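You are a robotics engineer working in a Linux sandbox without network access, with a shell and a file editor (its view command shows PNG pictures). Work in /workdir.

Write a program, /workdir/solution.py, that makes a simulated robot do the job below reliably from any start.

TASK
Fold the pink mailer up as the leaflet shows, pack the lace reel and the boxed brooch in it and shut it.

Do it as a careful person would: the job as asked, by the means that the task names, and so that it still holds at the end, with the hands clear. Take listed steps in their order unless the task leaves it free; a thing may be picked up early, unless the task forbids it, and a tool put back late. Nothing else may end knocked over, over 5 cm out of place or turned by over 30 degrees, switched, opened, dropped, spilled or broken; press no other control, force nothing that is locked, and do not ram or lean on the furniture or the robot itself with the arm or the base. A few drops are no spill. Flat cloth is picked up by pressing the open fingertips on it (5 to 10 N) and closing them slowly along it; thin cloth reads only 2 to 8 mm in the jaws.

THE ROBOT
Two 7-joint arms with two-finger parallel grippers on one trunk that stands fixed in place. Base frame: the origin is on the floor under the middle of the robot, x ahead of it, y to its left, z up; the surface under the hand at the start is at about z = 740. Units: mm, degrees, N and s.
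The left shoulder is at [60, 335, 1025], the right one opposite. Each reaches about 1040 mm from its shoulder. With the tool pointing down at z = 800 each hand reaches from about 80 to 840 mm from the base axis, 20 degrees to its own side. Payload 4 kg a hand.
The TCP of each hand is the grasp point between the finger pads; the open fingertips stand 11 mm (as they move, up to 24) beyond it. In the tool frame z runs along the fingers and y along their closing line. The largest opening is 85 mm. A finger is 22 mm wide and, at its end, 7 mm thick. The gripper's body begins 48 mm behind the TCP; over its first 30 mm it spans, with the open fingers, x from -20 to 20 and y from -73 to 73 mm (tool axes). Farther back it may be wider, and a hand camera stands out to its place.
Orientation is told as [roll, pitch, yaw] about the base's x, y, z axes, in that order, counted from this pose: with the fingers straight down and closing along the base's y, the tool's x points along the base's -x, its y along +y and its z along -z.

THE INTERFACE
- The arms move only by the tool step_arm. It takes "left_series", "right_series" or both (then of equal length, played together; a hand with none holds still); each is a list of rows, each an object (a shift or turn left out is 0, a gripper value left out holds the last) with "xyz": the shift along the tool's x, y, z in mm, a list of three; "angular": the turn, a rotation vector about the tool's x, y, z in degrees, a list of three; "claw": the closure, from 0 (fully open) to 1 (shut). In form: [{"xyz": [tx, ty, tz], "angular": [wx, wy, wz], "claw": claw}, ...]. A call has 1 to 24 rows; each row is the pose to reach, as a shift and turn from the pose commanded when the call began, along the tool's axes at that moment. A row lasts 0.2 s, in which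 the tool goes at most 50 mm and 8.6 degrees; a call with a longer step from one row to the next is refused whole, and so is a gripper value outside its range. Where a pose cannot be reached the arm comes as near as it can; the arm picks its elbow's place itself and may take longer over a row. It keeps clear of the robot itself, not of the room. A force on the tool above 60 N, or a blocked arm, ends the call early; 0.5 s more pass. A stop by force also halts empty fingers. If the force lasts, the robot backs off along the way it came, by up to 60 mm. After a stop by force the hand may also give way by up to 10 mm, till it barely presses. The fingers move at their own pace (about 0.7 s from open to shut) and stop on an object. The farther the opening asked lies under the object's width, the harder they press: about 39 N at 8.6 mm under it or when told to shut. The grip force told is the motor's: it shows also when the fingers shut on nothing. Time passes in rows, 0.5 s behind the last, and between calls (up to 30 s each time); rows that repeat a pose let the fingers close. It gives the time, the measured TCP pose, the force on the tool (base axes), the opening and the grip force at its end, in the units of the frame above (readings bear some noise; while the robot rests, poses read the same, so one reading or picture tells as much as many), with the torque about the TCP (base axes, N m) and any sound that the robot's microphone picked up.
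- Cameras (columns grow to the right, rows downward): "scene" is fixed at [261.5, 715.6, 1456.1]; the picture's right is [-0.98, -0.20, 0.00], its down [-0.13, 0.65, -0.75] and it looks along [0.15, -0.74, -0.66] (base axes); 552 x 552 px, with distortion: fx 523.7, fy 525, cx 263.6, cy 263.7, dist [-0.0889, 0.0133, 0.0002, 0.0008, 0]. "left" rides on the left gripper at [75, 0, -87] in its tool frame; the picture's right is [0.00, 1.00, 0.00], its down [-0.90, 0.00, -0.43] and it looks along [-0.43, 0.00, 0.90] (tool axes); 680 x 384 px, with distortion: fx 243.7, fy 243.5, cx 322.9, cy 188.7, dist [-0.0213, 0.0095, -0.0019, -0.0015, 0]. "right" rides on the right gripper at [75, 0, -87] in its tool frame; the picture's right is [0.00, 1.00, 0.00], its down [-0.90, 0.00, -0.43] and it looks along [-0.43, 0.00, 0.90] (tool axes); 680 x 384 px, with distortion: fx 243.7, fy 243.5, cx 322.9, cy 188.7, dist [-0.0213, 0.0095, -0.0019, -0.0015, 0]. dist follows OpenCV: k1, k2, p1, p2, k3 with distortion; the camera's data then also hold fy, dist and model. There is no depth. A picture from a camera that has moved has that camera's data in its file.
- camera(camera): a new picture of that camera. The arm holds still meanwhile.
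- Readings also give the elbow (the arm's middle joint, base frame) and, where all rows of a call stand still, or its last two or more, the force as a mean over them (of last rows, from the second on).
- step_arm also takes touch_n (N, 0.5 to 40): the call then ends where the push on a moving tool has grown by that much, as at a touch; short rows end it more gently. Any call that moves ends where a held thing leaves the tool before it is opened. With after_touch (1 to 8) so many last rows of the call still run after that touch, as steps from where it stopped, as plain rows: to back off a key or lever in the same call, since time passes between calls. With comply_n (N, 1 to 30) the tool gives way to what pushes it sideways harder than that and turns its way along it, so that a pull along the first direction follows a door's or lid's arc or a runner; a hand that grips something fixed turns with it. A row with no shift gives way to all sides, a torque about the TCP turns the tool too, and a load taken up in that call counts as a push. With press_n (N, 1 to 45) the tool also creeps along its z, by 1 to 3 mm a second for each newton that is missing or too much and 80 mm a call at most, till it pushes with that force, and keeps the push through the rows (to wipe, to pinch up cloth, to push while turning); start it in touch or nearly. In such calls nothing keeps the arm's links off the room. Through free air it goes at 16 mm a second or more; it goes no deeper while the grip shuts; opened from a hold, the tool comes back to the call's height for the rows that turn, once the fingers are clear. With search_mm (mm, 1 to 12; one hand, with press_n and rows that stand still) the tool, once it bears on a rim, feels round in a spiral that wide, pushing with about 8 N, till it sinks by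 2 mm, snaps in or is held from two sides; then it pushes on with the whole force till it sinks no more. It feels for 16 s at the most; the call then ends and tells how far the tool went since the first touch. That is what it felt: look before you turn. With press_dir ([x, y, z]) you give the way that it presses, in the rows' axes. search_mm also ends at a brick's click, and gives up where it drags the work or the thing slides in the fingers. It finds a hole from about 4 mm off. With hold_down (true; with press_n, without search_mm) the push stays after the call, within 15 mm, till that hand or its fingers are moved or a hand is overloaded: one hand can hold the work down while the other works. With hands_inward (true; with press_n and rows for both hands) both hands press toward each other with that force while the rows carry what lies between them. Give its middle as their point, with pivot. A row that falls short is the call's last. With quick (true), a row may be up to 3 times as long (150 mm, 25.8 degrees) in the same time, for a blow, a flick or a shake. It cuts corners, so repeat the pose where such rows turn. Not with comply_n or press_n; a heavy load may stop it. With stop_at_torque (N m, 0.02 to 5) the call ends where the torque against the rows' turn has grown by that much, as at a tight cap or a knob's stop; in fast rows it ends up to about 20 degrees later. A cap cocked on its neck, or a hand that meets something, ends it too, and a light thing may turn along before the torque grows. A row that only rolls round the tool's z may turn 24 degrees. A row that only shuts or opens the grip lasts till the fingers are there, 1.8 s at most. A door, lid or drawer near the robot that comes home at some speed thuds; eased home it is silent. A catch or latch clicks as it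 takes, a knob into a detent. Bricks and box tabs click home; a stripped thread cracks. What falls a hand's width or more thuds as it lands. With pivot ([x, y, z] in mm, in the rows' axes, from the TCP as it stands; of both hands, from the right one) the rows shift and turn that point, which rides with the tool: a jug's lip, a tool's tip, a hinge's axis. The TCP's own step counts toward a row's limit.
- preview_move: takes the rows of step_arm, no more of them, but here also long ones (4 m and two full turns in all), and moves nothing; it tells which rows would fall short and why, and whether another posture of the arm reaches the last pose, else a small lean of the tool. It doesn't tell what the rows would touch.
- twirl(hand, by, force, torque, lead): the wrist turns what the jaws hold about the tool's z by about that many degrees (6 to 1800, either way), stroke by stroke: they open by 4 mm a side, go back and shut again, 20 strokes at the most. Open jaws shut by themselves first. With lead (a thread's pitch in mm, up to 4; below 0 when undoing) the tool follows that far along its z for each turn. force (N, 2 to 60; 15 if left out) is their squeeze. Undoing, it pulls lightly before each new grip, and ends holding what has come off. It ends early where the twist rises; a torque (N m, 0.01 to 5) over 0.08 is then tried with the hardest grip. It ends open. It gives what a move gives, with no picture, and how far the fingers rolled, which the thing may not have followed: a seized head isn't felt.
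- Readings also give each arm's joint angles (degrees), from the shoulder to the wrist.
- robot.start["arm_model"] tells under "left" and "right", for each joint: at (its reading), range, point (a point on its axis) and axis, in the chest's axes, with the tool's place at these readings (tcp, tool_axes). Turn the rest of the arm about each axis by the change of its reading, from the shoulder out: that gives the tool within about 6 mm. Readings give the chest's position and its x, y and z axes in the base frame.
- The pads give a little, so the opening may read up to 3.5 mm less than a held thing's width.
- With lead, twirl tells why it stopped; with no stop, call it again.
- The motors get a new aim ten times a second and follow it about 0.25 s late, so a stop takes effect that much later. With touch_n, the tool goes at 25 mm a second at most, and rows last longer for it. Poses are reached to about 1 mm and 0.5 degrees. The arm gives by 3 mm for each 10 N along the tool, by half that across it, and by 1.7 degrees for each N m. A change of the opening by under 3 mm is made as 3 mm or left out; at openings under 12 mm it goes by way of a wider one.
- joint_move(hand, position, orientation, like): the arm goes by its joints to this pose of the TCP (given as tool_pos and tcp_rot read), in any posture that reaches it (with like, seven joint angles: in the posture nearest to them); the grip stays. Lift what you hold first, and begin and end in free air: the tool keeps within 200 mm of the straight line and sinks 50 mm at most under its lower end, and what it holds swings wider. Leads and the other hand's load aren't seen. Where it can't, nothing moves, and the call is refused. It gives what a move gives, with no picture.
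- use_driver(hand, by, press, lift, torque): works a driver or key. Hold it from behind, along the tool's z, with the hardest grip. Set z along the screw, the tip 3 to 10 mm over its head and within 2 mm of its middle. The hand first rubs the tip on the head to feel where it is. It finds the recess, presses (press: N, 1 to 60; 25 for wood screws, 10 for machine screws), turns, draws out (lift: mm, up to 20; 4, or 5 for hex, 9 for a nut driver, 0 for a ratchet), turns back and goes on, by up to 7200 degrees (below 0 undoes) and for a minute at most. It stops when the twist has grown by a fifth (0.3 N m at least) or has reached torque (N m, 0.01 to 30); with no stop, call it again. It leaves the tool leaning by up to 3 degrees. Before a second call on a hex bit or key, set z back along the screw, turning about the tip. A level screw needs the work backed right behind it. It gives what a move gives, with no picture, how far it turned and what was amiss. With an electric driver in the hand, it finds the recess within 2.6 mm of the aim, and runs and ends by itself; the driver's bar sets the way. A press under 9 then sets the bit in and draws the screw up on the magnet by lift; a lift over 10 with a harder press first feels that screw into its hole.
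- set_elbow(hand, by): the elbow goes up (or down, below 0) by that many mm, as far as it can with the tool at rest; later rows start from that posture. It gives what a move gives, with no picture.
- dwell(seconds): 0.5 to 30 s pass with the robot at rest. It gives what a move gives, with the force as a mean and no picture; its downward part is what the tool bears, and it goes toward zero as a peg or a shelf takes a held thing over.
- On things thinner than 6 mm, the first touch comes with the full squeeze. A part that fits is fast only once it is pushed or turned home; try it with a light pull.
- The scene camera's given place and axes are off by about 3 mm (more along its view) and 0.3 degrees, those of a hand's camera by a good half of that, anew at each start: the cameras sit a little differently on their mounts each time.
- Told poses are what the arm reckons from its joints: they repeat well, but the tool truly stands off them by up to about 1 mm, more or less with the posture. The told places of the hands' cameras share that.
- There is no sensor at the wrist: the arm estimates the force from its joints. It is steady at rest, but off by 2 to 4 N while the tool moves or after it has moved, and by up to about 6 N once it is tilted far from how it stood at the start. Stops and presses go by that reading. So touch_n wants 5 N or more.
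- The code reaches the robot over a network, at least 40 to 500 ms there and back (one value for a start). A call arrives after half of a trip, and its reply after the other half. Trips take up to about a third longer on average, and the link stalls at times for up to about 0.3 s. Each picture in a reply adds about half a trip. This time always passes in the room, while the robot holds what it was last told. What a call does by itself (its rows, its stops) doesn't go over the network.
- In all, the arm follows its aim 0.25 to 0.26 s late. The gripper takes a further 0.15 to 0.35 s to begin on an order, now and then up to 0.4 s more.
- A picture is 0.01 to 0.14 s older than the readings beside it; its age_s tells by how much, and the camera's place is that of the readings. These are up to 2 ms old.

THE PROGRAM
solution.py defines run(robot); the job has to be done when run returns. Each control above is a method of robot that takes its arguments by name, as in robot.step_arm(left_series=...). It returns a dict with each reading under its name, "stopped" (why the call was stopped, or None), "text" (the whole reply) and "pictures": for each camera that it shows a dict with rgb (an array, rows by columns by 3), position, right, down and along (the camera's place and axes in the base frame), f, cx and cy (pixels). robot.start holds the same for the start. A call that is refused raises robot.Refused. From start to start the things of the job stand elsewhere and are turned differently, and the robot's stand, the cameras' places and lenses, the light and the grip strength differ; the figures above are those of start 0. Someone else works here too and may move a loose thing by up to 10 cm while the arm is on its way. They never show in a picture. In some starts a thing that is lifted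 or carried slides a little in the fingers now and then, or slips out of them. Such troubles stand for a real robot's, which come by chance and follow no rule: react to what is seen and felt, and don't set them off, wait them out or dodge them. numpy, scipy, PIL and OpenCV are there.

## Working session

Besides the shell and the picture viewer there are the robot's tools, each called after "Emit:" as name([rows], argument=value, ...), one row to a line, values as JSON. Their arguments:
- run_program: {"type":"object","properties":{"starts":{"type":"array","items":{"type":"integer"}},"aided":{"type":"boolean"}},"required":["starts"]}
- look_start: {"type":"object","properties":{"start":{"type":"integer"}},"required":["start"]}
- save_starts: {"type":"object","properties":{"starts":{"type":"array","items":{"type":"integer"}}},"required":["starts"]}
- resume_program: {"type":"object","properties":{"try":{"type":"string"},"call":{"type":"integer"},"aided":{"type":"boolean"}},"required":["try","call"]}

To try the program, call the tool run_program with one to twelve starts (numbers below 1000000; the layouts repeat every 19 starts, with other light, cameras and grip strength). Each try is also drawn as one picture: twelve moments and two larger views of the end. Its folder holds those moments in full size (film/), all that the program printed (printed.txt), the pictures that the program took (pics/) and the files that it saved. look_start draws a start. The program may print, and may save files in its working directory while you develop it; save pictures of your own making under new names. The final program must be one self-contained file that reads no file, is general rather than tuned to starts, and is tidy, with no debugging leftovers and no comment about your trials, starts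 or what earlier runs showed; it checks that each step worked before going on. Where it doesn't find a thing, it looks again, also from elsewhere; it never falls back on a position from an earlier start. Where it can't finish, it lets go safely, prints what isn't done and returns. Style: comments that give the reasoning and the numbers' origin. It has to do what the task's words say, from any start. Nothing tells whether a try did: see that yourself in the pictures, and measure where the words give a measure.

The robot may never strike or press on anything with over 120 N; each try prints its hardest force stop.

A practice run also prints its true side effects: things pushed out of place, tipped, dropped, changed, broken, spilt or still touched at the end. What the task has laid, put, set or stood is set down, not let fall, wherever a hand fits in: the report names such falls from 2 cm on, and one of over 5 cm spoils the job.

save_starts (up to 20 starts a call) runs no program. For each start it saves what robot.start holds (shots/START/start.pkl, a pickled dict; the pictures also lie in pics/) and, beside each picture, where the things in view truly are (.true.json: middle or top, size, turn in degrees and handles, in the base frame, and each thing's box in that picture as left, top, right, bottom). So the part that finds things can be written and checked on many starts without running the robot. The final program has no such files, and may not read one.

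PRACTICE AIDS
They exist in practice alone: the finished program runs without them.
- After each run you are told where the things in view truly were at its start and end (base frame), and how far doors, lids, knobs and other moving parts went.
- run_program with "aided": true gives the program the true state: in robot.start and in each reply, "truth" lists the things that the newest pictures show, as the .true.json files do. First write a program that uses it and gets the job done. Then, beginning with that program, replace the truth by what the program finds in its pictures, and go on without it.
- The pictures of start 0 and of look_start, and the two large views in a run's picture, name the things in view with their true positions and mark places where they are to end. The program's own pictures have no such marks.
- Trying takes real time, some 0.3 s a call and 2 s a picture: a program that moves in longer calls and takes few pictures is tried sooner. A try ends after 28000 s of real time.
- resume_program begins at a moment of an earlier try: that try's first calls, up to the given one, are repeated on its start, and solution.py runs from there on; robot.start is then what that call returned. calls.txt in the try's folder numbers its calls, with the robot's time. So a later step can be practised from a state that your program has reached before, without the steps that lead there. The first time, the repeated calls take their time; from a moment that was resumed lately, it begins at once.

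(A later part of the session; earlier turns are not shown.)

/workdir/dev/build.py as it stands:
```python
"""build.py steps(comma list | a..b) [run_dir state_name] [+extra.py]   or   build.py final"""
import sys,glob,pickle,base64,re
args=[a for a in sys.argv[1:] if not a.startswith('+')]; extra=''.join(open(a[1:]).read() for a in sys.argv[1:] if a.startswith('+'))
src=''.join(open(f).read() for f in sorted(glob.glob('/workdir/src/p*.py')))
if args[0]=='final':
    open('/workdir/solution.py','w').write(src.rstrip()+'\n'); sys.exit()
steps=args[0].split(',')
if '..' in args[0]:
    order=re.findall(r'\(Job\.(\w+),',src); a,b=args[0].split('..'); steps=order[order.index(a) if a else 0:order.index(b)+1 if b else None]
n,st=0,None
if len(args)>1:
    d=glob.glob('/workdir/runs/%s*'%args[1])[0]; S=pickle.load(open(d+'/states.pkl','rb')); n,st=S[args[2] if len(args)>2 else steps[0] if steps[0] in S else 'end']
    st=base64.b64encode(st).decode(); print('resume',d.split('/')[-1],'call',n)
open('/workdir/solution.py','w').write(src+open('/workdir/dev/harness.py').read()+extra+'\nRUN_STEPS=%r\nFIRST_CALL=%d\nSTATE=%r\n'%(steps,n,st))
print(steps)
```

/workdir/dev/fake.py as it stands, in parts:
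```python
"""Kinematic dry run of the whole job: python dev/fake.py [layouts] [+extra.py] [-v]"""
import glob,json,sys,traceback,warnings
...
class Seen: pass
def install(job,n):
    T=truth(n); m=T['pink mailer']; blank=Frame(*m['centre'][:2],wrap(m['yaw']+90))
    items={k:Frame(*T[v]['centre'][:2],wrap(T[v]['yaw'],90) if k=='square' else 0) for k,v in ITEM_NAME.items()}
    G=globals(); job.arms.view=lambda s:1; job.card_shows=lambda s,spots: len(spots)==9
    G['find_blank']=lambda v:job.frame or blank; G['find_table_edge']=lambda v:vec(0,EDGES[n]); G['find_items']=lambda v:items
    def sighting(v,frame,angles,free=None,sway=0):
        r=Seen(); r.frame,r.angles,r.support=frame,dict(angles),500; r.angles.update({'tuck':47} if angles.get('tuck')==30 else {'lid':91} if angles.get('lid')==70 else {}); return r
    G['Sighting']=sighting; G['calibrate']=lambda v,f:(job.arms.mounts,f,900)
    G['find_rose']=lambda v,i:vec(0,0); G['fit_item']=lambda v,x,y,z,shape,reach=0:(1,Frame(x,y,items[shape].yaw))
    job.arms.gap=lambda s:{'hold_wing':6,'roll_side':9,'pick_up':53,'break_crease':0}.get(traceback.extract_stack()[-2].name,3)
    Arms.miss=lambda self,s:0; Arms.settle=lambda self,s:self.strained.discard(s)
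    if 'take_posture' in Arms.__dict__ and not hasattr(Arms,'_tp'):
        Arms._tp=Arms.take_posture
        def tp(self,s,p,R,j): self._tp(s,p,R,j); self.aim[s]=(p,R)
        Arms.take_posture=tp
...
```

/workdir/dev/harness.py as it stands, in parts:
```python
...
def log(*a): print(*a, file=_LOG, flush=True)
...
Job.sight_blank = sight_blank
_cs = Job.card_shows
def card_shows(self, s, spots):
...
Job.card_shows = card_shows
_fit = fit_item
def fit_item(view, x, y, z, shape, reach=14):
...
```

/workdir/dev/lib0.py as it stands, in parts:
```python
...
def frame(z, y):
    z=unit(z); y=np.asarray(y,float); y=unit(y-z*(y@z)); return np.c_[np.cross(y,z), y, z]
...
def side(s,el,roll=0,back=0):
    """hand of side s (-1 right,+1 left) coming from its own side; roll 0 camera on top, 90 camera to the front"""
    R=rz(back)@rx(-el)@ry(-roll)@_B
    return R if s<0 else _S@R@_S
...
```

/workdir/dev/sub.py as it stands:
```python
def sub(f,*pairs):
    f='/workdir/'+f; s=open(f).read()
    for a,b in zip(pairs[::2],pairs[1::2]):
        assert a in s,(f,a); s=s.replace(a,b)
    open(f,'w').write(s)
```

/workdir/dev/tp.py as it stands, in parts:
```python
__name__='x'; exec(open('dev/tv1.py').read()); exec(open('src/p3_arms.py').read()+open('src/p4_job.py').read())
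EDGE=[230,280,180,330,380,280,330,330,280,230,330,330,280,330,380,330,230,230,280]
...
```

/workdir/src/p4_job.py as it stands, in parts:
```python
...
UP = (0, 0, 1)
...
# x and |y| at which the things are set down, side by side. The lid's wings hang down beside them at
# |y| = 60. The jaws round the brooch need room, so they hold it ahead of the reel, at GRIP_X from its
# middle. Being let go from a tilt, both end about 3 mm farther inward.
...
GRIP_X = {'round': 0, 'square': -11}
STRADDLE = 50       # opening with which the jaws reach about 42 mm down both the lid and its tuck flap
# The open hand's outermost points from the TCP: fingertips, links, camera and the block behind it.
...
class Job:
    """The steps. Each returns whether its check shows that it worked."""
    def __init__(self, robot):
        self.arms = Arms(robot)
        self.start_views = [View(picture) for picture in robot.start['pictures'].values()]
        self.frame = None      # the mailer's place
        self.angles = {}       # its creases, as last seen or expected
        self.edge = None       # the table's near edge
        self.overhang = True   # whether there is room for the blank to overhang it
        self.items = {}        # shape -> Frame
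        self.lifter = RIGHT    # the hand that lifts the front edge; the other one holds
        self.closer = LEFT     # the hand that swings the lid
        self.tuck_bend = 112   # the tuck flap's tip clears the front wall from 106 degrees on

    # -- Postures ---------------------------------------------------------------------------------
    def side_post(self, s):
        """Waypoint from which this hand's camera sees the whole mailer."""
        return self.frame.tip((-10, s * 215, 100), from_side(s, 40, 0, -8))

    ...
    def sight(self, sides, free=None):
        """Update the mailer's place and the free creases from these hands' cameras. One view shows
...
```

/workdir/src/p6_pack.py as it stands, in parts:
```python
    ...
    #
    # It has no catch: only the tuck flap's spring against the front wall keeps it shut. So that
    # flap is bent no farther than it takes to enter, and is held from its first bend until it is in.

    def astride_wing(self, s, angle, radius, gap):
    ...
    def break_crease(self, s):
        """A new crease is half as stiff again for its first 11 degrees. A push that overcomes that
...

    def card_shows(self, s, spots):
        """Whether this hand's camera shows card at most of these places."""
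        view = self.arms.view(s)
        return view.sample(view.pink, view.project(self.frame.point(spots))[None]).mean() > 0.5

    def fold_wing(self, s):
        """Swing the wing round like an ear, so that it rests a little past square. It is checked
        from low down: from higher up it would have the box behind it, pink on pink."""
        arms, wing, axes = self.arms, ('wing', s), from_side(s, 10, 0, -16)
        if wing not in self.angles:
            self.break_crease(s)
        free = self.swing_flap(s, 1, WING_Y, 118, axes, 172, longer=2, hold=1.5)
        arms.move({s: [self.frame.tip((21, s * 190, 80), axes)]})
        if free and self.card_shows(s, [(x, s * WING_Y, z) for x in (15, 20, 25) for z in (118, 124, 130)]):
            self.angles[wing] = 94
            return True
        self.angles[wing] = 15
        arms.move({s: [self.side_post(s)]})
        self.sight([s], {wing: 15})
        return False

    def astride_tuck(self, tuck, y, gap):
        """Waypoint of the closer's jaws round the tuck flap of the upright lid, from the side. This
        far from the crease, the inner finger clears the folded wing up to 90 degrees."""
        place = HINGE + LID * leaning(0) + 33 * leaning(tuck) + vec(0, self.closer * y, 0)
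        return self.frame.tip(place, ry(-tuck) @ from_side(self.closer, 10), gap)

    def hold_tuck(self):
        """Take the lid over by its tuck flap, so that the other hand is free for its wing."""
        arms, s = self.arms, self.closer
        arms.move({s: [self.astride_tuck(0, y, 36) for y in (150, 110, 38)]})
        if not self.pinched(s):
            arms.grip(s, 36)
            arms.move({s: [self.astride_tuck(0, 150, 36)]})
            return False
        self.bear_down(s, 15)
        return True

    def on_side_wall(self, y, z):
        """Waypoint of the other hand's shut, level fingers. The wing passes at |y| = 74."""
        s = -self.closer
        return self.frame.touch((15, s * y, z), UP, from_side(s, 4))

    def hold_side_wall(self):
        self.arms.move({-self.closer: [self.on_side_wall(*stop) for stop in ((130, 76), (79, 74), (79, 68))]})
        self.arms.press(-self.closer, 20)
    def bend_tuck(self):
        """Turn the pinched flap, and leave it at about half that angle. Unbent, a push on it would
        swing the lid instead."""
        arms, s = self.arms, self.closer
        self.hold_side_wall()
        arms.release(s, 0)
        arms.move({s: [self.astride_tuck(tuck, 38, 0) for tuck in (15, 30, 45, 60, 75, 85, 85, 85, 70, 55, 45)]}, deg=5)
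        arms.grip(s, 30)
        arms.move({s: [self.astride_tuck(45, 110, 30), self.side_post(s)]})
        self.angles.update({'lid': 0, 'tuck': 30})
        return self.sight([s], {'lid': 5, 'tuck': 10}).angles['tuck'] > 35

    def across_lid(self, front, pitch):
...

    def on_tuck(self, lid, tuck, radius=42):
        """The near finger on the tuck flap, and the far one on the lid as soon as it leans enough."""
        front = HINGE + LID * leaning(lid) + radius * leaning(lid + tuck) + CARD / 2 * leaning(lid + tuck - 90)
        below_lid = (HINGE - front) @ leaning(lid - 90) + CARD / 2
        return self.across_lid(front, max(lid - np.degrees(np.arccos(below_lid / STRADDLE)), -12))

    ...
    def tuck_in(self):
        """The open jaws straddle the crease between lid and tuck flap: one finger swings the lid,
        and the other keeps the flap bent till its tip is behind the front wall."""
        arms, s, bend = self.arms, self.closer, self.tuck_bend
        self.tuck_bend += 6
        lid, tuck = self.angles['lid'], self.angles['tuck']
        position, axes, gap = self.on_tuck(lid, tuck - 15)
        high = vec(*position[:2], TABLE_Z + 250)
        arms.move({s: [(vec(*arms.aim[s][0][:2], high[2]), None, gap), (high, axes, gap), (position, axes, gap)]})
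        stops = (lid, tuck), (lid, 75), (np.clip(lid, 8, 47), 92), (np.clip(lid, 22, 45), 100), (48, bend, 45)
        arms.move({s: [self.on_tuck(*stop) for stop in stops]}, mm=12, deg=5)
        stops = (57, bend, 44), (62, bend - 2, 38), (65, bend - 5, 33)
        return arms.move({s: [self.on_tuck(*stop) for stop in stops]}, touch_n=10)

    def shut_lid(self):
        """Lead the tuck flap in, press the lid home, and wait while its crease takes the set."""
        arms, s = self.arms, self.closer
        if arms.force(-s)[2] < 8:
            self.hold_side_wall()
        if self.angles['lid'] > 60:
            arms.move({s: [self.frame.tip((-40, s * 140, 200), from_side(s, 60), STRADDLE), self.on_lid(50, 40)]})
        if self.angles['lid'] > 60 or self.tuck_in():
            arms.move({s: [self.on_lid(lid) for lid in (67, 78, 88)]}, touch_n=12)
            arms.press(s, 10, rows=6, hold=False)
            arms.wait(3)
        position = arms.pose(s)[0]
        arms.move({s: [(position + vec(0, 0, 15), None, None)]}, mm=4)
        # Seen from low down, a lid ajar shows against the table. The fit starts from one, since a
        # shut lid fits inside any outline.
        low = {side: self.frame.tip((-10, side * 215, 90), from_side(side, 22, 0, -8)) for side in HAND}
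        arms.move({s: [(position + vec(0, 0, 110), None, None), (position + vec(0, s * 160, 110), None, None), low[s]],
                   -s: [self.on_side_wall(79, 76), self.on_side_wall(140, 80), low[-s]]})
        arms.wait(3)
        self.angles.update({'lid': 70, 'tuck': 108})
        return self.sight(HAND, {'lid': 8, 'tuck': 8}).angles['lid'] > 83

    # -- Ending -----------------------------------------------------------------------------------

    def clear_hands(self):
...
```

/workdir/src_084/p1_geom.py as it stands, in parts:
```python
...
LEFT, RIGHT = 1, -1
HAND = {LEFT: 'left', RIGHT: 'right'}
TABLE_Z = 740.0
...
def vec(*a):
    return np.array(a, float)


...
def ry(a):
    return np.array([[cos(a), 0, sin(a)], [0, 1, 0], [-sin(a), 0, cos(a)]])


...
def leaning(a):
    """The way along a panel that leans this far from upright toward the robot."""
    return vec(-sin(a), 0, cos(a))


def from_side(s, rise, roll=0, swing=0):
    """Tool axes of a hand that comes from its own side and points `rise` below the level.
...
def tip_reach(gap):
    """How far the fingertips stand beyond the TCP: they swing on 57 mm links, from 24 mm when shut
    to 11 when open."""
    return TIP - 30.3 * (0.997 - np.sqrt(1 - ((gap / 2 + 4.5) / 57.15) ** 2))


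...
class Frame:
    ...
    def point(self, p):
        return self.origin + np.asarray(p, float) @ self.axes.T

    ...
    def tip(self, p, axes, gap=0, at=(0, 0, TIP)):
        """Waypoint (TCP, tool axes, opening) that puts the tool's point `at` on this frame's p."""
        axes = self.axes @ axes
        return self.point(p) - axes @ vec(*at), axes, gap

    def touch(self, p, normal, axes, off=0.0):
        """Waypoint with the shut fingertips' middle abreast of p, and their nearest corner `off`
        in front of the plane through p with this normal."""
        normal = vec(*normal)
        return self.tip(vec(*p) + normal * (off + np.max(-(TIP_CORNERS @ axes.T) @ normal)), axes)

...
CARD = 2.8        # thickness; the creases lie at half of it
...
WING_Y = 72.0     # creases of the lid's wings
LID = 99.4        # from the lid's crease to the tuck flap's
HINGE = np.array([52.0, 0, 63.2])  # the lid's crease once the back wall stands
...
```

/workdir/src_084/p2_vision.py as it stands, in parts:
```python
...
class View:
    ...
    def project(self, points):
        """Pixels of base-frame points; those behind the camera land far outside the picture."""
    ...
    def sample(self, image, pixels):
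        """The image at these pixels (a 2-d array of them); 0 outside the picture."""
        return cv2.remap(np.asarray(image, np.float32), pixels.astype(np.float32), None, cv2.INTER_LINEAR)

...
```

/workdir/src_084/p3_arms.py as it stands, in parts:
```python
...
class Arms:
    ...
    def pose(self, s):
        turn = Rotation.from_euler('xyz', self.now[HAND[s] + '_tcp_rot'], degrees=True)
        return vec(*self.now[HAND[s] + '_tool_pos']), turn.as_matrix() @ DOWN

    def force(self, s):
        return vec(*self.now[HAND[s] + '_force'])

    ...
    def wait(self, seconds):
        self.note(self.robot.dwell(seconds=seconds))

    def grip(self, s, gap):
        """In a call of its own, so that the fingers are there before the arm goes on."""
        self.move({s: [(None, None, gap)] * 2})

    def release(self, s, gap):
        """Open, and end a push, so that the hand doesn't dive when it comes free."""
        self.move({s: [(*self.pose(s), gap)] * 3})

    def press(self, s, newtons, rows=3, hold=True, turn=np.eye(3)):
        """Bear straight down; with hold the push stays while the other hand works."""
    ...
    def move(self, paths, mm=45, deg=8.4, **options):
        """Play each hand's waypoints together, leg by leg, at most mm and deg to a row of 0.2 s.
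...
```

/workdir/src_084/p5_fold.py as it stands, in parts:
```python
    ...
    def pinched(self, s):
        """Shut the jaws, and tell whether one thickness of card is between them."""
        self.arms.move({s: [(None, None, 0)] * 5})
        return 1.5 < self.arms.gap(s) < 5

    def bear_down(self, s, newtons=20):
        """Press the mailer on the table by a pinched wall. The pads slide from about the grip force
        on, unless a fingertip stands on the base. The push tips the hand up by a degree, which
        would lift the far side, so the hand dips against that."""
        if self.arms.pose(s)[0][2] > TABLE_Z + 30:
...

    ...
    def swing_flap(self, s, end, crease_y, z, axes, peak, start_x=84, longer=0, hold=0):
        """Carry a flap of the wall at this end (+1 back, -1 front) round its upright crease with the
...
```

```bash
cd /workdir && dev/L 085
```

```text
/workdir/runs/085_start57
149 t310 hold_lid:1334 l F-1,1,0 e1 g0 r F1,2,-2 e1 g0 [430 -8 0 t0] lbe=89 lfe=89 liw=85 low=90 lwt=95 rbe=89 rfe=89 riw=85 row=90 rwt=94  
150 t312 take_posture:625 l F0,2,0 e1 g0 J[  4  43  37 126 108 -78 -10] r F1,2,-2 e1 g0    
   sight [-0.8  0.1 -0.3] +- [0.3 0.3 0.2] n196 l 2(nan)
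153 t315 hold_lid:1338 r F4,-1,0 e1 g36  bw=89 fw=90  
154 t317 hold_lid:1339 r F4,-1,0 e1 g3 [429 -8 0 t0]   
155 t318 hold_lid:1343 r F2,-2,12 e1 g3 z118.8 G16 [429 -8 0 t1]   
156 t320 break_crease:1353 l F1,3,1 e0 g30 [429 -8 0 t0]   
157 t322 break_crease:1354 l F2,3,0 e1 g30    
158 t325 break_crease:1355 l F0,2,0 e2 g3 [430 -8 0 t1] llw=28  
159 t328 break_crease:1356 l F2,2,1 e0 g24 [430 -8 -1 t0] llw=10  
160 t332 swing_flap:1064 l F-1,2,0 e1 g0 [429 -8 0 t1] llw=167  
161 t334 swing_flap:1067 l F-1,2,0 e1 g0 r F4,0,11 e4 g3 [430 -8 0 t1]   
162 t336 swing_flap:1068 l F1,1,1 e1 g0 [430 -8 0 t0] llw=95  
163 t338 fold_wing:1370 l F1,1,1 e1 g0    
   card 1.00 [138.  88.  80.] table [153. 163. 143.]
165 t341 hold_tuck:1388 l F1,3,1 e1 g36    
166 t344 hold_tuck:1389 l F1,4,1 e1 g3    
167 t345 hold_tuck:1393 l F0,6,12 e2 g3 z198.9 G16    
168 t346 break_crease:1351 r F3,-1,-1 e2 g30 [430 -8 0 t1]   
169 t347 break_crease:1354 r F5,0,-1 e1 g30 [430 -8 0 t0]   
170 t350 break_crease:1355 r F2,1,2 e1 g3 [430 -8 -1 t0] rlw=27  
171 t353 break_crease:1356 r F4,0,0 e1 g24  rlw=10  
172 t356 swing_flap:1064 r F0,0,1 e1 g0 [430 -9 -1 t0] rlw=168  
173 t358 swing_flap:1067 l F2,4,10 e3 g3 r F0,1,0 e1 g0    
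174 t361 swing_flap:1068 r F4,0,1 e1 g0  rlw=94  
175 t362 fold_wing:1370 r F2,0,0 e1 g0    
   card 1.00 [126.  87.  85.] table [177. 193. 173.]
177 t364 hold_side_wa:1402 r F4,0,1 e1 g0    
178 t365 hold_side_wa:1403 r F2,-3,19 e3 g0 z77.6 G10    
179 t366 bend_tuck:1410 l F1,4,4 e0 g3    
180 t372 bend_tuck:1411 l F0,3,4 e0 g3  l=2 tf=59  
181 t373 bend_tuck:1411 l F0,3,3 e1 g3  tf=45  
182 t375 bend_tuck:1412 l F1,2,2 e3 g30  tf=40  
183 t377 bend_tuck:1413 l F0,2,0 e2 g0    
   sight [0.1 0.8 0.8] +- [0.4 0.4 0.4] n122 l 1(1) tf 30(40)
!! bend_tuck did not work
Traceback (most recent call last):
<run_path>.Failed: bend_tuck
```

```bash
cd /workdir && python - <<'EOF'
exec(open('dev/sub.py').read())
sub('src/p6_pack.py','''        arms.move({s: [self.astride_tuck(tuck, 38, 0) for tuck in (15, 30, 45, 60, 75, 85, 85, 85, 70, 55, 45)]}, deg=5)
        arms.grip(s, 30)
        arms.move({s: [self.astride_tuck(45, 110, 30), self.side_post(s)]})
        self.angles.update({'lid': 0, 'tuck': 30})
        return self.sight([s], {'lid': 5, 'tuck': 10}).angles['tuck'] > 35
''','''        arms.move({s: [self.astride_tuck(tuck, 38, 0) for tuck in range(0, 89, 8)]})
        turned = self.pinched(s) and arms.force(-s)[2] > 8
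        arms.move({s: [self.astride_tuck(tuck, 38, 0) for tuck in range(88, 40, -8)]})
        arms.grip(s, 30)
        arms.move({s: [self.astride_tuck(48, 120, 30)]})
        self.angles.update({'lid': 0, 'tuck': 46})
        return turned
''')
EOF
python dev/build.py bend_tuck.. 085_start57 bend_tuck
```

```text
resume 085_start57 call 176
['bend_tuck', 'shut_lid', 'clear_hands']
```

Emit:
resume_program(try="085_start57", call=176, aided=true)

```text
start 57: the program ran to its end; ended at 406 s after 21 calls; force stops 0; side effects: none; picture: runs/086_start57/film.png
truly, at the start (base frame, mm): pink mailer middle [376.0, -24.0, 741.0], turned -91.0 degrees; lace reel middle [366.0, 316.0, 749.0], turned -76.0 degrees; pink mailer inside top [380.0, -24.0, 743.0], turned -91.0 degrees; boxed brooch middle [426.0, -339.0, 749.0], turned 124.0 degrees; pink mailer left inner wall middle [379.0, 159.0, 741.0], turned to -0.0 degrees (shut 90.0, open 0.0); pink mailer left back ear middle [459.0, 77.0, 741.0], turned to 0.0 degrees (shut 90.0, open 0.0); pink mailer left wall top middle [378.0, 125.0, 741.0], turned to -0.0 degrees (shut 90.0, open 0.0); pink mailer left lid wing middle [542.0, 68.0, 741.0], turned to 0.0 degrees (shut 90.0, open 0.0); pink mailer left outer wall middle [378.0, 91.0, 741.0], turned to -0.0 degrees (shut 90.0, open 0.0); pink mailer right inner wall middle [372.0, -208.0, 741.0], turned to -0.0 degrees (shut 90.0, open 0.0); pink mailer right wall top middle [373.0, -174.0, 741.0], turned to -0.0 degrees (shut 90.0, open 0.0); pink mailer right outer wall middle [374.0, -139.0, 741.0], turned to -0.0 degrees (shut 90.0, open 0.0); pink mailer right back ear middle [455.0, -128.0, 741.0], turned to 0.0 degrees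 (shut 90.0, open 0.0); pink mailer right front ear middle [292.0, -125.0, 741.0], turned to -0.0 degrees (shut 90.0, open 0.0); pink mailer right lid wing middle [538.0, -122.0, 741.0], turned to 0.0 degrees (shut 90.0, open 0.0); pink mailer left front ear middle [296.0, 80.0, 741.0], turned to -0.0 degrees (shut 90.0, open 0.0)
truly, at the end (base frame, mm): pink mailer right wall top middle [429.0, -89.0, 804.0], turned to 93.9 degrees (shut 90.0, open 0.0); pink mailer left wall top middle [431.0, 71.0, 804.0], turned to 93.6 degrees (shut 90.0, open 0.0); pink mailer right outer wall middle [429.0, -93.0, 773.0], turned to 89.6 degrees (shut 90.0, open 0.0); pink mailer left outer wall middle [431.0, 75.0, 773.0], turned to 89.6 degrees (shut 90.0, open 0.0); pink mailer right lid wing middle [431.0, -79.0, 779.0], turned to 94.1 degrees (shut 90.0, open 0.0); pink mailer right inner wall middle [429.0, -85.0, 773.0], turned to 85.5 degrees (shut 90.0, open 0.0); pink mailer left lid wing middle [432.0, 61.0, 779.0], turned to 94.9 degrees (shut 90.0, open 0.0); pink mailer lid middle [430.0, -9.0, 802.0], turned to 91.5 degrees (shut 90.0, open 0.0); pink mailer front wall middle [378.0, -8.0, 773.0], turned to 89.2 degrees (shut 90.0, open 0.0); pink mailer back wall middle [481.0, -10.0, 773.0], turned to 91.1 degrees (shut 90.0, open 0.0)
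truly, parts that move: pink mailer left inner wall turns from 90 (shut) to 0 (open) degrees: -0 at the start, -0 to 85.7 on the way, 85.7 at the end; pink mailer left back ear turns from 90 (shut) to 0 (open) degrees: 0 at the start, 0 to 0 on the way, 0 at the end; pink mailer left wall top turns from 90 (shut) to 0 (open) degrees: -0 at the start, -0 to 94.6 on the way, 93.6 at the end; pink mailer left lid wing turns from 90 (shut) to 0 (open) degrees: 0 at the start, 0 to 167.5 on the way, 94.9 at the end; pink mailer left outer wall turns from 90 (shut) to 0 (open) degrees: -0 at the start, -0 to 89.6 on the way, 89.6 at the end; pink mailer right inner wall turns from 90 (shut) to 0 (open) degrees: -0 at the start, -0 to 85.6 on the way, 85.5 at the end; pink mailer right wall top turns from 90 (shut) to 0 (open) degrees: -0 at the start, -0 to 94 on the way, 93.9 at the end; pink mailer right outer wall turns from 90 (shut) to 0 (open) degrees: -0 at the start, -0 to 90.4 on the way, 89.6 at the end
```

```bash
cd /workdir && dev/L 086
```

```text
/workdir/runs/086_start57
177 t365 hold_side_wa:1402 r F4,-1,0 e1 g0 [430 -9 -1 t0] bw=90 fw=90 liw=85 llw=95 low=90 lwt=94 rbe=89 rfe=89 riw=86 rlw=94 row=90 rwt=94  
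178 t366 hold_side_wa:1403 r F3,-3,20 e3 g0 z77.5 G10    
179 t367 bend_tuck:1410 l F1,3,4 e0 g3    
180 t370 bend_tuck:1411 l F-1,3,9 e1 g3  l=2 tf=87  
181 t372 bend_tuck:1412 l F-1,3,9 e1 g3    
182 t374 bend_tuck:1413 l F1,2,3 e0 g3  tf=48  
183 t375 bend_tuck:1414 l F2,3,2 e2 g30  tf=46  
184 t376 bend_tuck:1415 l F2,2,1 e2 g30    
185 t380 tuck_in:1444 l F1,0,0 e2 g50    
186 t384 tuck_in:1446 l F-2,-1,3 e2 g50  l=48 tf=113  
187 t385 tuck_in:1448 l F-2,0,6 e1 g52  l=65 tf=105  
188 t387 shut_lid:1458 l F2,1,1 e23 g50    STOP stopped in row 2 (left hand): the held thing left the tool; the commanded pose i
189 t389 shut_lid:1458 l F0,1,3 e1 g50  l=88 lfe=89 tf=92  
190 t391 shut_lid:1459 l F2,1,9 e6 g51 z84.6 G2  l=92 tf=88  
191 t395 shut_lid:1460 l F1,1,9 e0 g51 r F3,-2,20 e6 g0    
192 t396 shut_lid:1462 l F-1,0,-1 e4 g50    
193 t399 shut_lid:1466 l F0,1,0 e1 g0 r F2,0,-1 e4 g0    
194 t403 shut_lid:1468 l F0,1,0 e1 g0 r F2,0,-1 e0 g0    
   sight [-1.7  0.6  0.5] +- [0.2 0.3 0.2] n399 l 87(92) tf 108(88)
    lace reel true [18.6 25.3 12. ] -145.0 0 seen [19.4 26.8  0. ] 0.0
    boxed brooch true [ -9.4 -33.2  12. ] 179.0 0 seen [ -8.1 -31.4   0. ] -1.0
197 t406 clear_hands:1475 l F0,0,0 e1 g85 r F0,0,-1 e1 g85    
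ALL DONE bw=91 fw=89 l=92 lfe=89 liw=86 llw=95 low=90 lwt=94 rbe=90 rfe=89 riw=86 rlw=94 row=90 rwt=94 tf=88
```

```bash
cd /workdir && cat > dev/x_bend.py <<'EOF'

_ti = Job.tuck_in
def tuck_in(self):
    first = not hasattr(self, 'spoiled'); self.spoiled = True
    if first: self.tuck_bend = SPOIL
    r = _ti(self)
    if first: self.tuck_bend = 118
    log('   tuck_in', r); return r
Job.tuck_in = tuck_in
SPOIL = 101
EOF
python dev/build.py shut_lid.. 086_start57 shut_lid +dev/x_bend.py
```

```text
resume 086_start57 call 184
['shut_lid', 'clear_hands']
```

Emit:
resume_program(try="086_start57", call=184, aided=true)

```text
start 57: the program ran to its end; ended at 434 s after 25 calls; force stops 0; side effects: none; picture: runs/087_start57/film.png
truly, at the start (base frame, mm): pink mailer middle [376.0, -24.0, 741.0], turned -91.0 degrees; lace reel middle [366.0, 316.0, 749.0], turned -76.0 degrees; pink mailer inside top [380.0, -24.0, 743.0], turned -91.0 degrees; boxed brooch middle [426.0, -339.0, 749.0], turned 124.0 degrees; pink mailer left inner wall middle [379.0, 159.0, 741.0], turned to -0.0 degrees (shut 90.0, open 0.0); pink mailer left back ear middle [459.0, 77.0, 741.0], turned to 0.0 degrees (shut 90.0, open 0.0); pink mailer left wall top middle [378.0, 125.0, 741.0], turned to -0.0 degrees (shut 90.0, open 0.0); pink mailer left lid wing middle [542.0, 68.0, 741.0], turned to 0.0 degrees (shut 90.0, open 0.0); pink mailer left outer wall middle [378.0, 91.0, 741.0], turned to -0.0 degrees (shut 90.0, open 0.0); pink mailer right inner wall middle [372.0, -208.0, 741.0], turned to -0.0 degrees (shut 90.0, open 0.0); pink mailer right wall top middle [373.0, -174.0, 741.0], turned to -0.0 degrees (shut 90.0, open 0.0); pink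 mailer right outer wall middle [374.0, -139.0, 741.0], turned to -0.0 degrees (shut 90.0, open 0.0); pink mailer right back ear middle [455.0, -128.0, 741.0], turned to 0.0 degrees (shut 90.0, open 0.0); pink mailer right front ear middle [292.0, -125.0, 741.0], turned to -0.0 degrees (shut 90.0, open 0.0); pink mailer right lid wing middle [538.0, -122.0, 741.0], turned to 0.0 degrees (shut 90.0, open 0.0); pink mailer left front ear middle [296.0, 80.0, 741.0], turned to -0.0 degrees (shut 90.0, open 0.0)
truly, at the end (base frame, mm): pink mailer right wall top middle [429.0, -89.0, 804.0], turned to 94.0 degrees (shut 90.0, open 0.0); pink mailer left wall top middle [433.0, 71.0, 804.0], turned to 93.7 degrees (shut 90.0, open 0.0); pink mailer right outer wall middle [429.0, -93.0, 773.0], turned to 89.6 degrees (shut 90.0, open 0.0); pink mailer left outer wall middle [433.0, 74.0, 773.0], turned to 89.6 degrees (shut 90.0, open 0.0); pink mailer right lid wing middle [431.0, -79.0, 779.0], turned to 94.0 degrees (shut 90.0, open 0.0); pink mailer right inner wall middle [429.0, -85.0, 773.0], turned to 85.4 degrees (shut 90.0, open 0.0); pink mailer left lid wing middle [434.0, 61.0, 779.0], turned to 94.9 degrees (shut 90.0, open 0.0); pink mailer lid middle [432.0, -9.0, 802.0], turned to 91.5 degrees (shut 90.0, open 0.0); pink mailer front wall middle [379.0, -8.0, 773.0], turned to 89.2 degrees (shut 90.0, open 0.0); pink mailer tuck flap middle [382.0, -8.0, 772.0], turned to 88.1 degrees (shut 90.0, open 0.0); pink mailer back wall middle [482.0, -10.0, 773.0], turned to 91.1 degrees (shut 90.0, open 0.0)
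truly, parts that move: pink mailer left inner wall turns from 90 (shut) to 0 (open) degrees: -0 at the start, -0 to 85.7 on the way, 85.7 at the end; pink mailer left back ear turns from 90 (shut) to 0 (open) degrees: 0 at the start, 0 to 0 on the way, 0 at the end; pink mailer left wall top turns from 90 (shut) to 0 (open) degrees: -0 at the start, -0 to 94.4 on the way, 93.7 at the end; pink mailer left lid wing turns from 90 (shut) to 0 (open) degrees: 0 at the start, 0 to 95 on the way, 94.9 at the end; pink mailer left outer wall turns from 90 (shut) to 0 (open) degrees: -0 at the start, -0 to 89.6 on the way, 89.6 at the end; pink mailer right inner wall turns from 90 (shut) to 0 (open) degrees: -0 at the start, -0 to 85.6 on the way, 85.4 at the end; pink mailer right wall top turns from 90 (shut) to 0 (open) degrees: -0 at the start, -0 to 94 on the way, 94 at the end; pink mailer right outer wall turns from 90 (shut) to 0 (open) degrees: -0 at the start, -0 to 90.4 on the way, 89.6 at the end
```

```bash
cd /workdir && dev/L 087
```

```text
/workdir/runs/087_start57
185 t380 tuck_in:1444 l F1,0,0 e2 g50 [430 -9 -1 t0] bw=90 fw=90 liw=85 llw=95 low=90 lwt=94 rfe=90 riw=86 rlw=94 row=90 rwt=94 tf=46  
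186 t384 tuck_in:1446 l F-3,0,2 e2 g50  bw=91 l=54 lfe=89 tf=98  
187 t386 tuck_in:1448 l F-2,0,2 e2 g52  l=67 tf=93  
   tuck_in True
188 t388 shut_lid:1458 l F1,1,8 e2 g51  l=86 tf=45  
189 t390 shut_lid:1459 l F1,1,10 e1 g51 z90.6 G1  tf=42  
190 t393 shut_lid:1460 l F1,1,9 e0 g51 r F3,-2,20 e6 g0    
191 t395 shut_lid:1462 l F1,1,0 e5 g50  l=80  
192 t398 shut_lid:1466 l F1,3,0 e1 g0 r F2,2,0 e4 g0  l=52  
193 t402 shut_lid:1468 l F0,3,1 e1 g0 r F2,2,1 e1 g0    
   sight [-1.9  0.3  0.4] +- [0.2 0.3 0.2] n354 l 53(52) tf 42(42)
!! shut_lid did not work
196 t404 hold_side_wa:1402 r F3,-1,1 e0 g0    
197 t406 hold_side_wa:1403 r F-1,-2,19 e3 g0 z77.7 G11    
198 t409 tuck_in:1444 l F0,0,0 e1 g51    
199 t412 tuck_in:1446 l F-4,1,0 e1 g52 [431 -9 -1 t0] bw=88 l=60 tf=110  
200 t415 tuck_in:1448 l F-2,2,2 e1 g51  bw=89 l=69 tf=105  
   tuck_in True
201 t418 shut_lid:1458 l F0,1,2 e1 g51  l=89 tf=91  
202 t420 shut_lid:1459 l F1,1,8 e6 g52 z84.1 G1  l=92 tf=88  
203 t423 shut_lid:1460 l F1,1,8 e0 g52 r F2,0,19 e6 g0    
204 t425 shut_lid:1462 l F0,0,-1 e4 g50  bw=91  
205 t428 shut_lid:1466 l F1,2,1 e1 g0 r F1,0,1 e3 g0    
206 t432 shut_lid:1468 l F1,2,1 e1 g0 r F1,0,1 e0 g0    
   sight [-1.1  0.5 -0.2] +- [0.2 0.3 0.2] n406 l 87(92) tf 108(88)
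    lace reel true [19.6 25.3 12. ] -146.0 0 seen [17.5 27.1  0. ] 0.0
    boxed brooch true [ -9.4 -32.2  12. ] 178.0 0 seen [ -9.3 -31.4   0. ] -1.0
209 t434 clear_hands:1475 l F0,0,-1 e1 g85 r F0,1,0 e0 g85    
ALL DONE bw=91 fw=89 l=92 lfe=89 liw=86 llw=95 low=90 lwt=94 rfe=89 riw=85 rlw=94 row=90 rwt=94 tf=88
```

```bash
cd /workdir && python - <<'EOF'
exec(open('dev/sub.py').read())
sub('src/p6_pack.py','''        stops = (lid, tuck), (lid, 75), (np.clip(lid, 8, 47), 92), (np.clip(lid, 22, 45), 100), (48, bend, 45)
''','''        # The near finger only ever slides toward the crease, so its friction keeps the lid from running ahead.
        stops = (lid, tuck), (np.clip(lid, 8, 40), 92), (np.clip(lid, 22, 40), 106), (40, bend, 45), (48, bend, 45)
''','def on_tuck(self, lid, tuck, radius=42):','def on_tuck(self, lid, tuck, radius=46):',
".angles['lid'] > 83",".angles['lid'] > 78")
EOF
sed -i 's/SPOIL = 101/SPOIL = 104/' dev/x_bend.py; python dev/build.py shut_lid.. 086_start57 shut_lid +dev/x_bend.py
```

```text
resume 086_start57 call 184
['shut_lid', 'clear_hands']
```

Emit:
resume_program(try="086_start57", call=184, aided=true)

```text
start 57: the program ran to its end; ended at 427 s after 23 calls; force stops 0; side effects: none; picture: runs/088_start57/film.png
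truly, at the start (base frame, mm): pink mailer middle [376.0, -24.0, 741.0], turned -91.0 degrees; lace reel middle [366.0, 316.0, 749.0], turned -76.0 degrees; pink mailer inside top [380.0, -24.0, 743.0], turned -91.0 degrees; boxed brooch middle [426.0, -339.0, 749.0], turned 124.0 degrees; pink mailer left inner wall middle [379.0, 159.0, 741.0], turned to -0.0 degrees (shut 90.0, open 0.0); pink mailer left back ear middle [459.0, 77.0, 741.0], turned to 0.0 degrees (shut 90.0, open 0.0); pink mailer left wall top middle [378.0, 125.0, 741.0], turned to -0.0 degrees (shut 90.0, open 0.0); pink mailer left lid wing middle [542.0, 68.0, 741.0], turned to 0.0 degrees (shut 90.0, open 0.0); pink mailer left outer wall middle [378.0, 91.0, 741.0], turned to -0.0 degrees (shut 90.0, open 0.0); pink mailer right inner wall middle [372.0, -208.0, 741.0], turned to -0.0 degrees (shut 90.0, open 0.0); pink mailer right wall top middle [373.0, -174.0, 741.0], turned to -0.0 degrees (shut 90.0, open 0.0); pink mailer right outer wall middle [374.0, -139.0, 741.0], turned to -0.0 degrees (shut 90.0, open 0.0); pink mailer right back ear middle [455.0, -128.0, 741.0], turned to 0.0 degrees (shut 90.0, open 0.0); pink mailer right front ear middle [292.0, -125.0, 741.0], turned to -0.0 degrees (shut 90.0, open 0.0); pink mailer right lid wing middle [538.0, -122.0, 741.0], turned to 0.0 degrees (shut 90.0, open 0.0); pink mailer left front ear middle [296.0, 80.0, 741.0], turned to -0.0 degrees (shut 90.0, open 0.0)
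truly, at the end (base frame, mm): pink mailer right wall top middle [429.0, -89.0, 804.0], turned to 94.0 degrees (shut 90.0, open 0.0); pink mailer left wall top middle [431.0, 71.0, 804.0], turned to 93.0 degrees (shut 90.0, open 0.0); pink mailer right outer wall middle [429.0, -93.0, 773.0], turned to 89.6 degrees (shut 90.0, open 0.0); pink mailer left outer wall middle [432.0, 74.0, 773.0], turned to 89.6 degrees (shut 90.0, open 0.0); pink mailer right lid wing middle [431.0, -80.0, 779.0], turned to 94.0 degrees (shut 90.0, open 0.0); pink mailer right inner wall middle [429.0, -86.0, 773.0], turned to 85.3 degrees (shut 90.0, open 0.0); pink mailer left lid wing middle [433.0, 61.0, 779.0], turned to 94.9 degrees (shut 90.0, open 0.0); pink mailer lid middle [431.0, -9.0, 802.0], turned to 91.5 degrees (shut 90.0, open 0.0); pink mailer front wall middle [378.0, -8.0, 773.0], turned to 89.2 degrees (shut 90.0, open 0.0); pink mailer tuck flap middle [381.0, -9.0, 772.0], turned to 88.1 degrees (shut 90.0, open 0.0); pink mailer back wall middle [481.0, -10.0, 773.0], turned to 91.1 degrees (shut 90.0, open 0.0)
truly, parts that move: pink mailer left inner wall turns from 90 (shut) to 0 (open) degrees: -0 at the start, -0 to 86.4 on the way, 86.4 at the end; pink mailer left back ear turns from 90 (shut) to 0 (open) degrees: 0 at the start, 0 to 0 on the way, 0 at the end; pink mailer left wall top turns from 90 (shut) to 0 (open) degrees: -0 at the start, -0 to 94.4 on the way, 93 at the end; pink mailer left lid wing turns from 90 (shut) to 0 (open) degrees: 0 at the start, 0 to 95 on the way, 94.9 at the end; pink mailer left outer wall turns from 90 (shut) to 0 (open) degrees: -0 at the start, -0 to 89.6 on the way, 89.6 at the end; pink mailer right inner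 wall turns from 90 (shut) to 0 (open) degrees: -0 at the start, -0 to 85.5 on the way, 85.3 at the end; pink mailer right wall top turns from 90 (shut) to 0 (open) degrees: -0 at the start, -0 to 94 on the way, 94 at the end; pink mailer right outer wall turns from 90 (shut) to 0 (open) degrees: -0 at the start, -0 to 90.4 on the way, 89.6 at the end
```

```bash
cd /workdir && dev/L 088
```

```text
/workdir/runs/088_start57
185 t380 tuck_in:1444 l F1,1,-1 e2 g50 [430 -9 -1 t0] bw=90 fw=90 llw=95 lwt=94 rbe=90 rfe=90 riw=86 rlw=94 row=90 rwt=94 tf=46  
186 t384 tuck_in:1447 l F-2,0,2 e1 g51  bw=91 l=47 tf=106  
187 t385 tuck_in:1449 l F0,0,3 e6 g51  l=56 tf=104  STOP stopped in row 3 (left hand): the force on the tool changed by as much as was as
   tuck_in False
188 t387 shut_lid:1463 l F-1,2,0 e1 g50  l=49 tf=100  
189 t391 shut_lid:1467 l F1,2,0 e1 g0 r F0,-1,0 e4 g0  l=28 lfe=89 liw=86 low=90  
190 t394 shut_lid:1469 l F1,2,0 e1 g0 r F0,-1,0 e0 g0    
   sight [-1.1  0.5  0.5] +- [0.2 0.3 0.1] n468 l 29(28) tf 116(58)
!! shut_lid did not work
193 t397 hold_side_wa:1402 r F0,0,0 e1 g0  tf=58  
194 t398 hold_side_wa:1403 r F-2,-1,20 e3 g0 z77.5 G11    
195 t402 tuck_in:1444 l F-2,0,2 e2 g51  l=36 tf=96  
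196 t404 tuck_in:1447 l F-1,0,2 e1 g51  l=51 tf=116  
197 t406 tuck_in:1449 l F-2,1,6 e2 g52  l=62 tf=112  
   tuck_in True
198 t408 shut_lid:1459 l F2,2,1 e25 g51  l=65 tf=106  STOP stopped in row 2 (left hand): the held thing left the tool; the commanded pose i
199 t410 shut_lid:1459 l F0,0,2 e1 g51  l=87 tf=92  
200 t412 shut_lid:1460 l F1,2,9 e6 g52 z84.1 G1  l=92 tf=88  
201 t415 shut_lid:1461 l F1,1,8 e0 g52 r F1,1,20 e6 g0    
202 t417 shut_lid:1463 l F0,2,-1 e5 g50    
203 t420 shut_lid:1467 l F0,1,0 e1 g0 r F0,0,2 e4 g0    
204 t424 shut_lid:1469 l F0,1,0 e1 g0 r F0,0,2 e0 g0    
   sight [-1.   0.1  0.3] +- [0.2 0.3 0.2] n397 l 87(92) tf 108(88)
    lace reel true [18.6 24.3 12. ] -145.0 0 seen [18.6 27.4  0. ] 0.0
    boxed brooch true [ -8.4 -33.2  12. ] 179.0 0 seen [ -8.7 -31.    0. ] -1.0
207 t427 clear_hands:1476 l F0,1,-1 e1 g85 r F0,1,-2 e0 g85    
ALL DONE bw=91 fw=89 l=92 lfe=89 liw=86 llw=95 low=90 lwt=93 rbe=90 rfe=89 riw=85 rlw=94 row=90 rwt=94 tf=88
```

```bash
cd /workdir && python - <<'EOF'
p=open('src/p6_pack.py').read()
a=p.index('    def card_shows(self, s, spots):'); b=p.index('\n    # -- Ending')
new='''    def fold_wing(self, s):
        """Swing the wing round like an ear, so that it rests a little past square. It is checked
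        from low down: from higher up it would have the box behind it, pink on pink."""
        arms, wing, axes = self.arms, ('wing', s), from_side(s, 10, 0, -16)
        if wing not in self.angles:
            self.break_crease(s)
        free = self.swing_flap(s, 1, WING_Y, 118, axes, 172, longer=2, hold=1.5)
        arms.move({s: [self.frame.tip((21, s * 190, 80), axes)]})
        view = arms.view(s)
        spots = self.frame.point([(x, s * WING_Y, z) for x in (15, 20, 25) for z in (118, 124, 130)])
        if free and view.sample(view.pink, view.project(spots)[None]).mean() > 0.5:
            self.angles[wing] = 94
            return True
        self.angles[wing] = 15
        arms.move({s: [self.side_post(s)]})
        self.sight([s], {wing: 15})
        return False

    def astride_tuck(self, tuck, y, gap):
        """Waypoint of the closer's jaws round the tuck flap of the upright lid, from the side. This
        far from the crease, the inner finger clears the folded wing up to 90 degrees."""
        place = HINGE + LID * leaning(0) + 33 * leaning(tuck) + vec(0, self.closer * y, 0)
        return self.frame.tip(place, ry(-tuck) @ from_side(self.closer, 10), gap)

    def hold_tuck(self):
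        """Take the lid over by its tuck flap, so that the other hand is free for its wing."""
        arms, s = self.arms, self.closer
        arms.move({s: [self.astride_tuck(0, y, 36) for y in (150, 110, 38)]})
        if not self.pinched(s):
            arms.grip(s, 36)
            arms.move({s: [self.astride_tuck(0, 150, 36)]})
            return False
        self.bear_down(s, 15)
        return True

    def on_side_wall(self, y, z):
        """Waypoint of the other hand's shut, nearly level fingers, z above the table."""
        s = -self.closer
        return self.frame.touch((15, s * y, z), UP, from_side(s, 4))

    def hold_side_wall(self):
        """Press on the outer half of the wall's top (66 mm high), clear of the wing's way."""
        self.arms.move({-self.closer: [self.on_side_wall(*stop) for stop in ((130, 76), (79, 74), (79, 68))]})
        self.arms.press(-self.closer, 20)

    def bend_tuck(self):
        """Turn the pinched flap square, and let go where it rests. While it is unbent, a push on it
        would swing the lid instead."""
        arms, s = self.arms, self.closer
        self.hold_side_wall()
        arms.release(s, 0)  # ends the push, but keeps the pinch
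        arms.move({s: [self.astride_tuck(tuck, 38, 0) for tuck in range(0, 89, 8)]})
        turned = self.pinched(s) and arms.force(-s)[2] > 8
        arms.move({s: [self.astride_tuck(tuck, 38, 0) for tuck in range(88, 40, -8)]})
        arms.grip(s, 30)
        arms.move({s: [self.astride_tuck(48, 120, 30)]})
        self.angles['lid'] = 0
        return turned

    def across_lid(self, near, pitch):
        """Waypoint of the closer's open jaws, from above, with the near fingertip's lowest corner at
        this place and the far one higher by this pitch."""
        s = self.closer
        place = near + STRADDLE / 2 * leaning(pitch - 90) - vec(0, s * 10, 0)
        return self.frame.tip(place, ry(-pitch) @ from_side(s, 60), STRADDLE, at=(-11, 0, tip_reach(STRADDLE)))

    def on_tuck(self, lid, tuck, radius=46):
        """The near finger on the tuck flap, and the far one on the lid once that leans enough."""
        near = HINGE + LID * leaning(lid) + radius * leaning(lid + tuck) + CARD / 2 * leaning(lid + tuck - 90)
        below_lid = (HINGE - near) @ leaning(lid - 90) + CARD / 2
        return self.across_lid(near, max(lid - np.degrees(np.arccos(below_lid / STRADDLE)), -12))

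    def on_lid(self, lid, off=CARD / 2):
        """The far finger alone on the lid; the near one is then in front of the box."""
        return self.across_lid(HINGE + 76 * leaning(lid) + off * leaning(lid - 90) - vec(STRADDLE, 0, 0), 0)

    def tuck_in(self):
        """The open jaws straddle the crease between lid and tuck flap: one finger swings the lid,
        and the other keeps the flap bent till its tip is behind the front wall. Returns False if
        the tip lands on that wall."""
        arms, s, lid, bend = self.arms, self.closer, self.angles['lid'], self.tuck_bend
        self.tuck_bend += 4  # for another try
        position, axes, gap = self.on_tuck(lid, 30)
        z = TABLE_Z + 250
        arms.move({s: [(vec(*arms.aim[s][0][:2], z), None, gap), (vec(*position[:2], z), axes, gap),
                       (position, axes, gap)]})
        # The near finger only slides toward the crease, so its friction keeps the lid from running ahead.
        stops = (lid, 46), (lid, 60), (np.clip(lid, 8, 40), 92), (np.clip(lid, 22, 40), 106), (40, bend), (48, bend)
        arms.move({s: [self.on_tuck(*stop) for stop in stops]}, mm=12, deg=5)
        stops = (57, bend, 44), (62, bend - 2, 38), (65, bend - 5, 33)
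        return arms.move({s: [self.on_tuck(*stop) for stop in stops]}, touch_n=10)

    def shut_lid(self):
        """Lead the tuck flap in, press the lid home, and wait while its crease takes the set."""
        arms, s = self.arms, self.closer
        if arms.force(-s)[2] < 8:
            self.hold_side_wall()
        tucked = self.angles['lid'] > 60  # with the flap outside, the lid springs back to 55 or less
        if tucked:
            arms.move({s: [self.frame.tip((-40, s * 140, 200), from_side(s, 60), STRADDLE), self.on_lid(50, 40)]})
        if tucked or self.tuck_in():
            arms.move({s: [self.on_lid(lid) for lid in (67, 78, 88)]}, touch_n=12)
            arms.press(s, 10, rows=6, hold=False)
            arms.wait(3)
        position = arms.pose(s)[0]
        arms.move({s: [(position + vec(0, 0, 15), None, None)]}, mm=4)
        # Seen from low down, a lid ajar shows against the table. The fit starts from one, since from
        # about 85 degrees on the lid lies inside the box's outline.
        low = {side: self.frame.tip((-10, side * 215, 90), from_side(side, 22, 0, -8)) for side in HAND}
        arms.move({s: [(position + vec(0, y, 110), None, None) for y in (0, s * 160)] + [low[s]],
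                   -s: [self.on_side_wall(79, 76), self.on_side_wall(140, 80), low[-s]]})
        arms.wait(3)
        self.angles.update({'lid': 70, 'tuck': 108})
        return self.sight(HAND, {'lid': 8, 'tuck': 8}).angles['lid'] > 78
'''
open('src/p6_pack.py','w').write(p[:a]+new+p[b:])
exec(open('dev/sub.py').read())
sub('src/p6_pack.py','''    # It has no catch: only the tuck flap's spring against the front wall keeps it shut. So that
    # flap is bent no farther than it takes to enter, and is held from its first bend until it is in.
''','''    # It has no catch: only the tuck flap's spring against the front wall keeps it shut. So that
    # flap is bent no farther than it takes to enter, and a finger has to lead it in.
''')
sub('src/p4_job.py','''        self.closer = LEFT     # the hand that swings the lid
        self.tuck_bend = 112   # the tuck flap's tip clears the front wall from 106 degrees on
''','''        self.closer = LEFT     # the hand that shuts the lid; the reel is packed on its side
        self.tuck_bend = 113   # the tuck flap's tip clears the front wall from 106 degrees on
''','# |y| = 60. The jaws','# |y| = 65. The jaws','reach about 42 mm down','reach about 45 mm down')
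h=open('dev/harness.py').read()
i=h.index('_cs = Job.card_shows'); j=h.index('_fit = fit_item')
open('dev/harness.py','w').write(h[:i]+h[j:])
sub('dev/fake.py',"job.arms.view=lambda s:1; job.card_shows=lambda s,spots: len(spots)==9","V_=Seen(); V_.pink=0; V_.sample=lambda a,b:np.ones(1); V_.project=lambda p:np.ones(1); job.arms.view=lambda s:V_")
EOF
sed -i 's/|swing:.\*l=6\[0-3\]|tuck_shows True/|tuck_in:.* l=/' dev/S
timeout 550 python dev/fake.py | sed 's/!let_go_of_box//; s/ crease_ba[^|]*//; s/| second_roll[^|]*//; s/| let_go_of_box[^|]*//' | cut -c1-150 | head -4; python dev/build.py ..; awk 'length>120' src/*.py
```

```text
0 edge 230 y0 -24 lifter 1 closer 1 t363  !bend_tuck| pack_reel l: mast96 | bend_tuck l: lim[6]
1 edge 280 y0 30 lifter 1 closer 1 t381  !bend_tuck
2 edge 180 y0 73 lifter 1 closer 1 t410  !bend_tuck| place_blank r: lim[4] | crease_back l: mast129 | pack_reel l: mast112
3 edge 330 y0 31 lifter -1 closer 1 t379  !bend_tuck
['survey', 'place_blank', 'crease_back', 'fold_front', 'hold_back_wall', 'move_in', 'first_ears', 'first_raise', 'first_roll', 'change_hands', 'second_ears', 'second_raise', 'second_roll', 'let_go_of_box', 'pack_reel', 'pack_brooch', 'hold_lid', 'first_wing', 'hold_tuck', 'second_wing', 'bend_tuck', 'shut_lid', 'clear_hands']
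```

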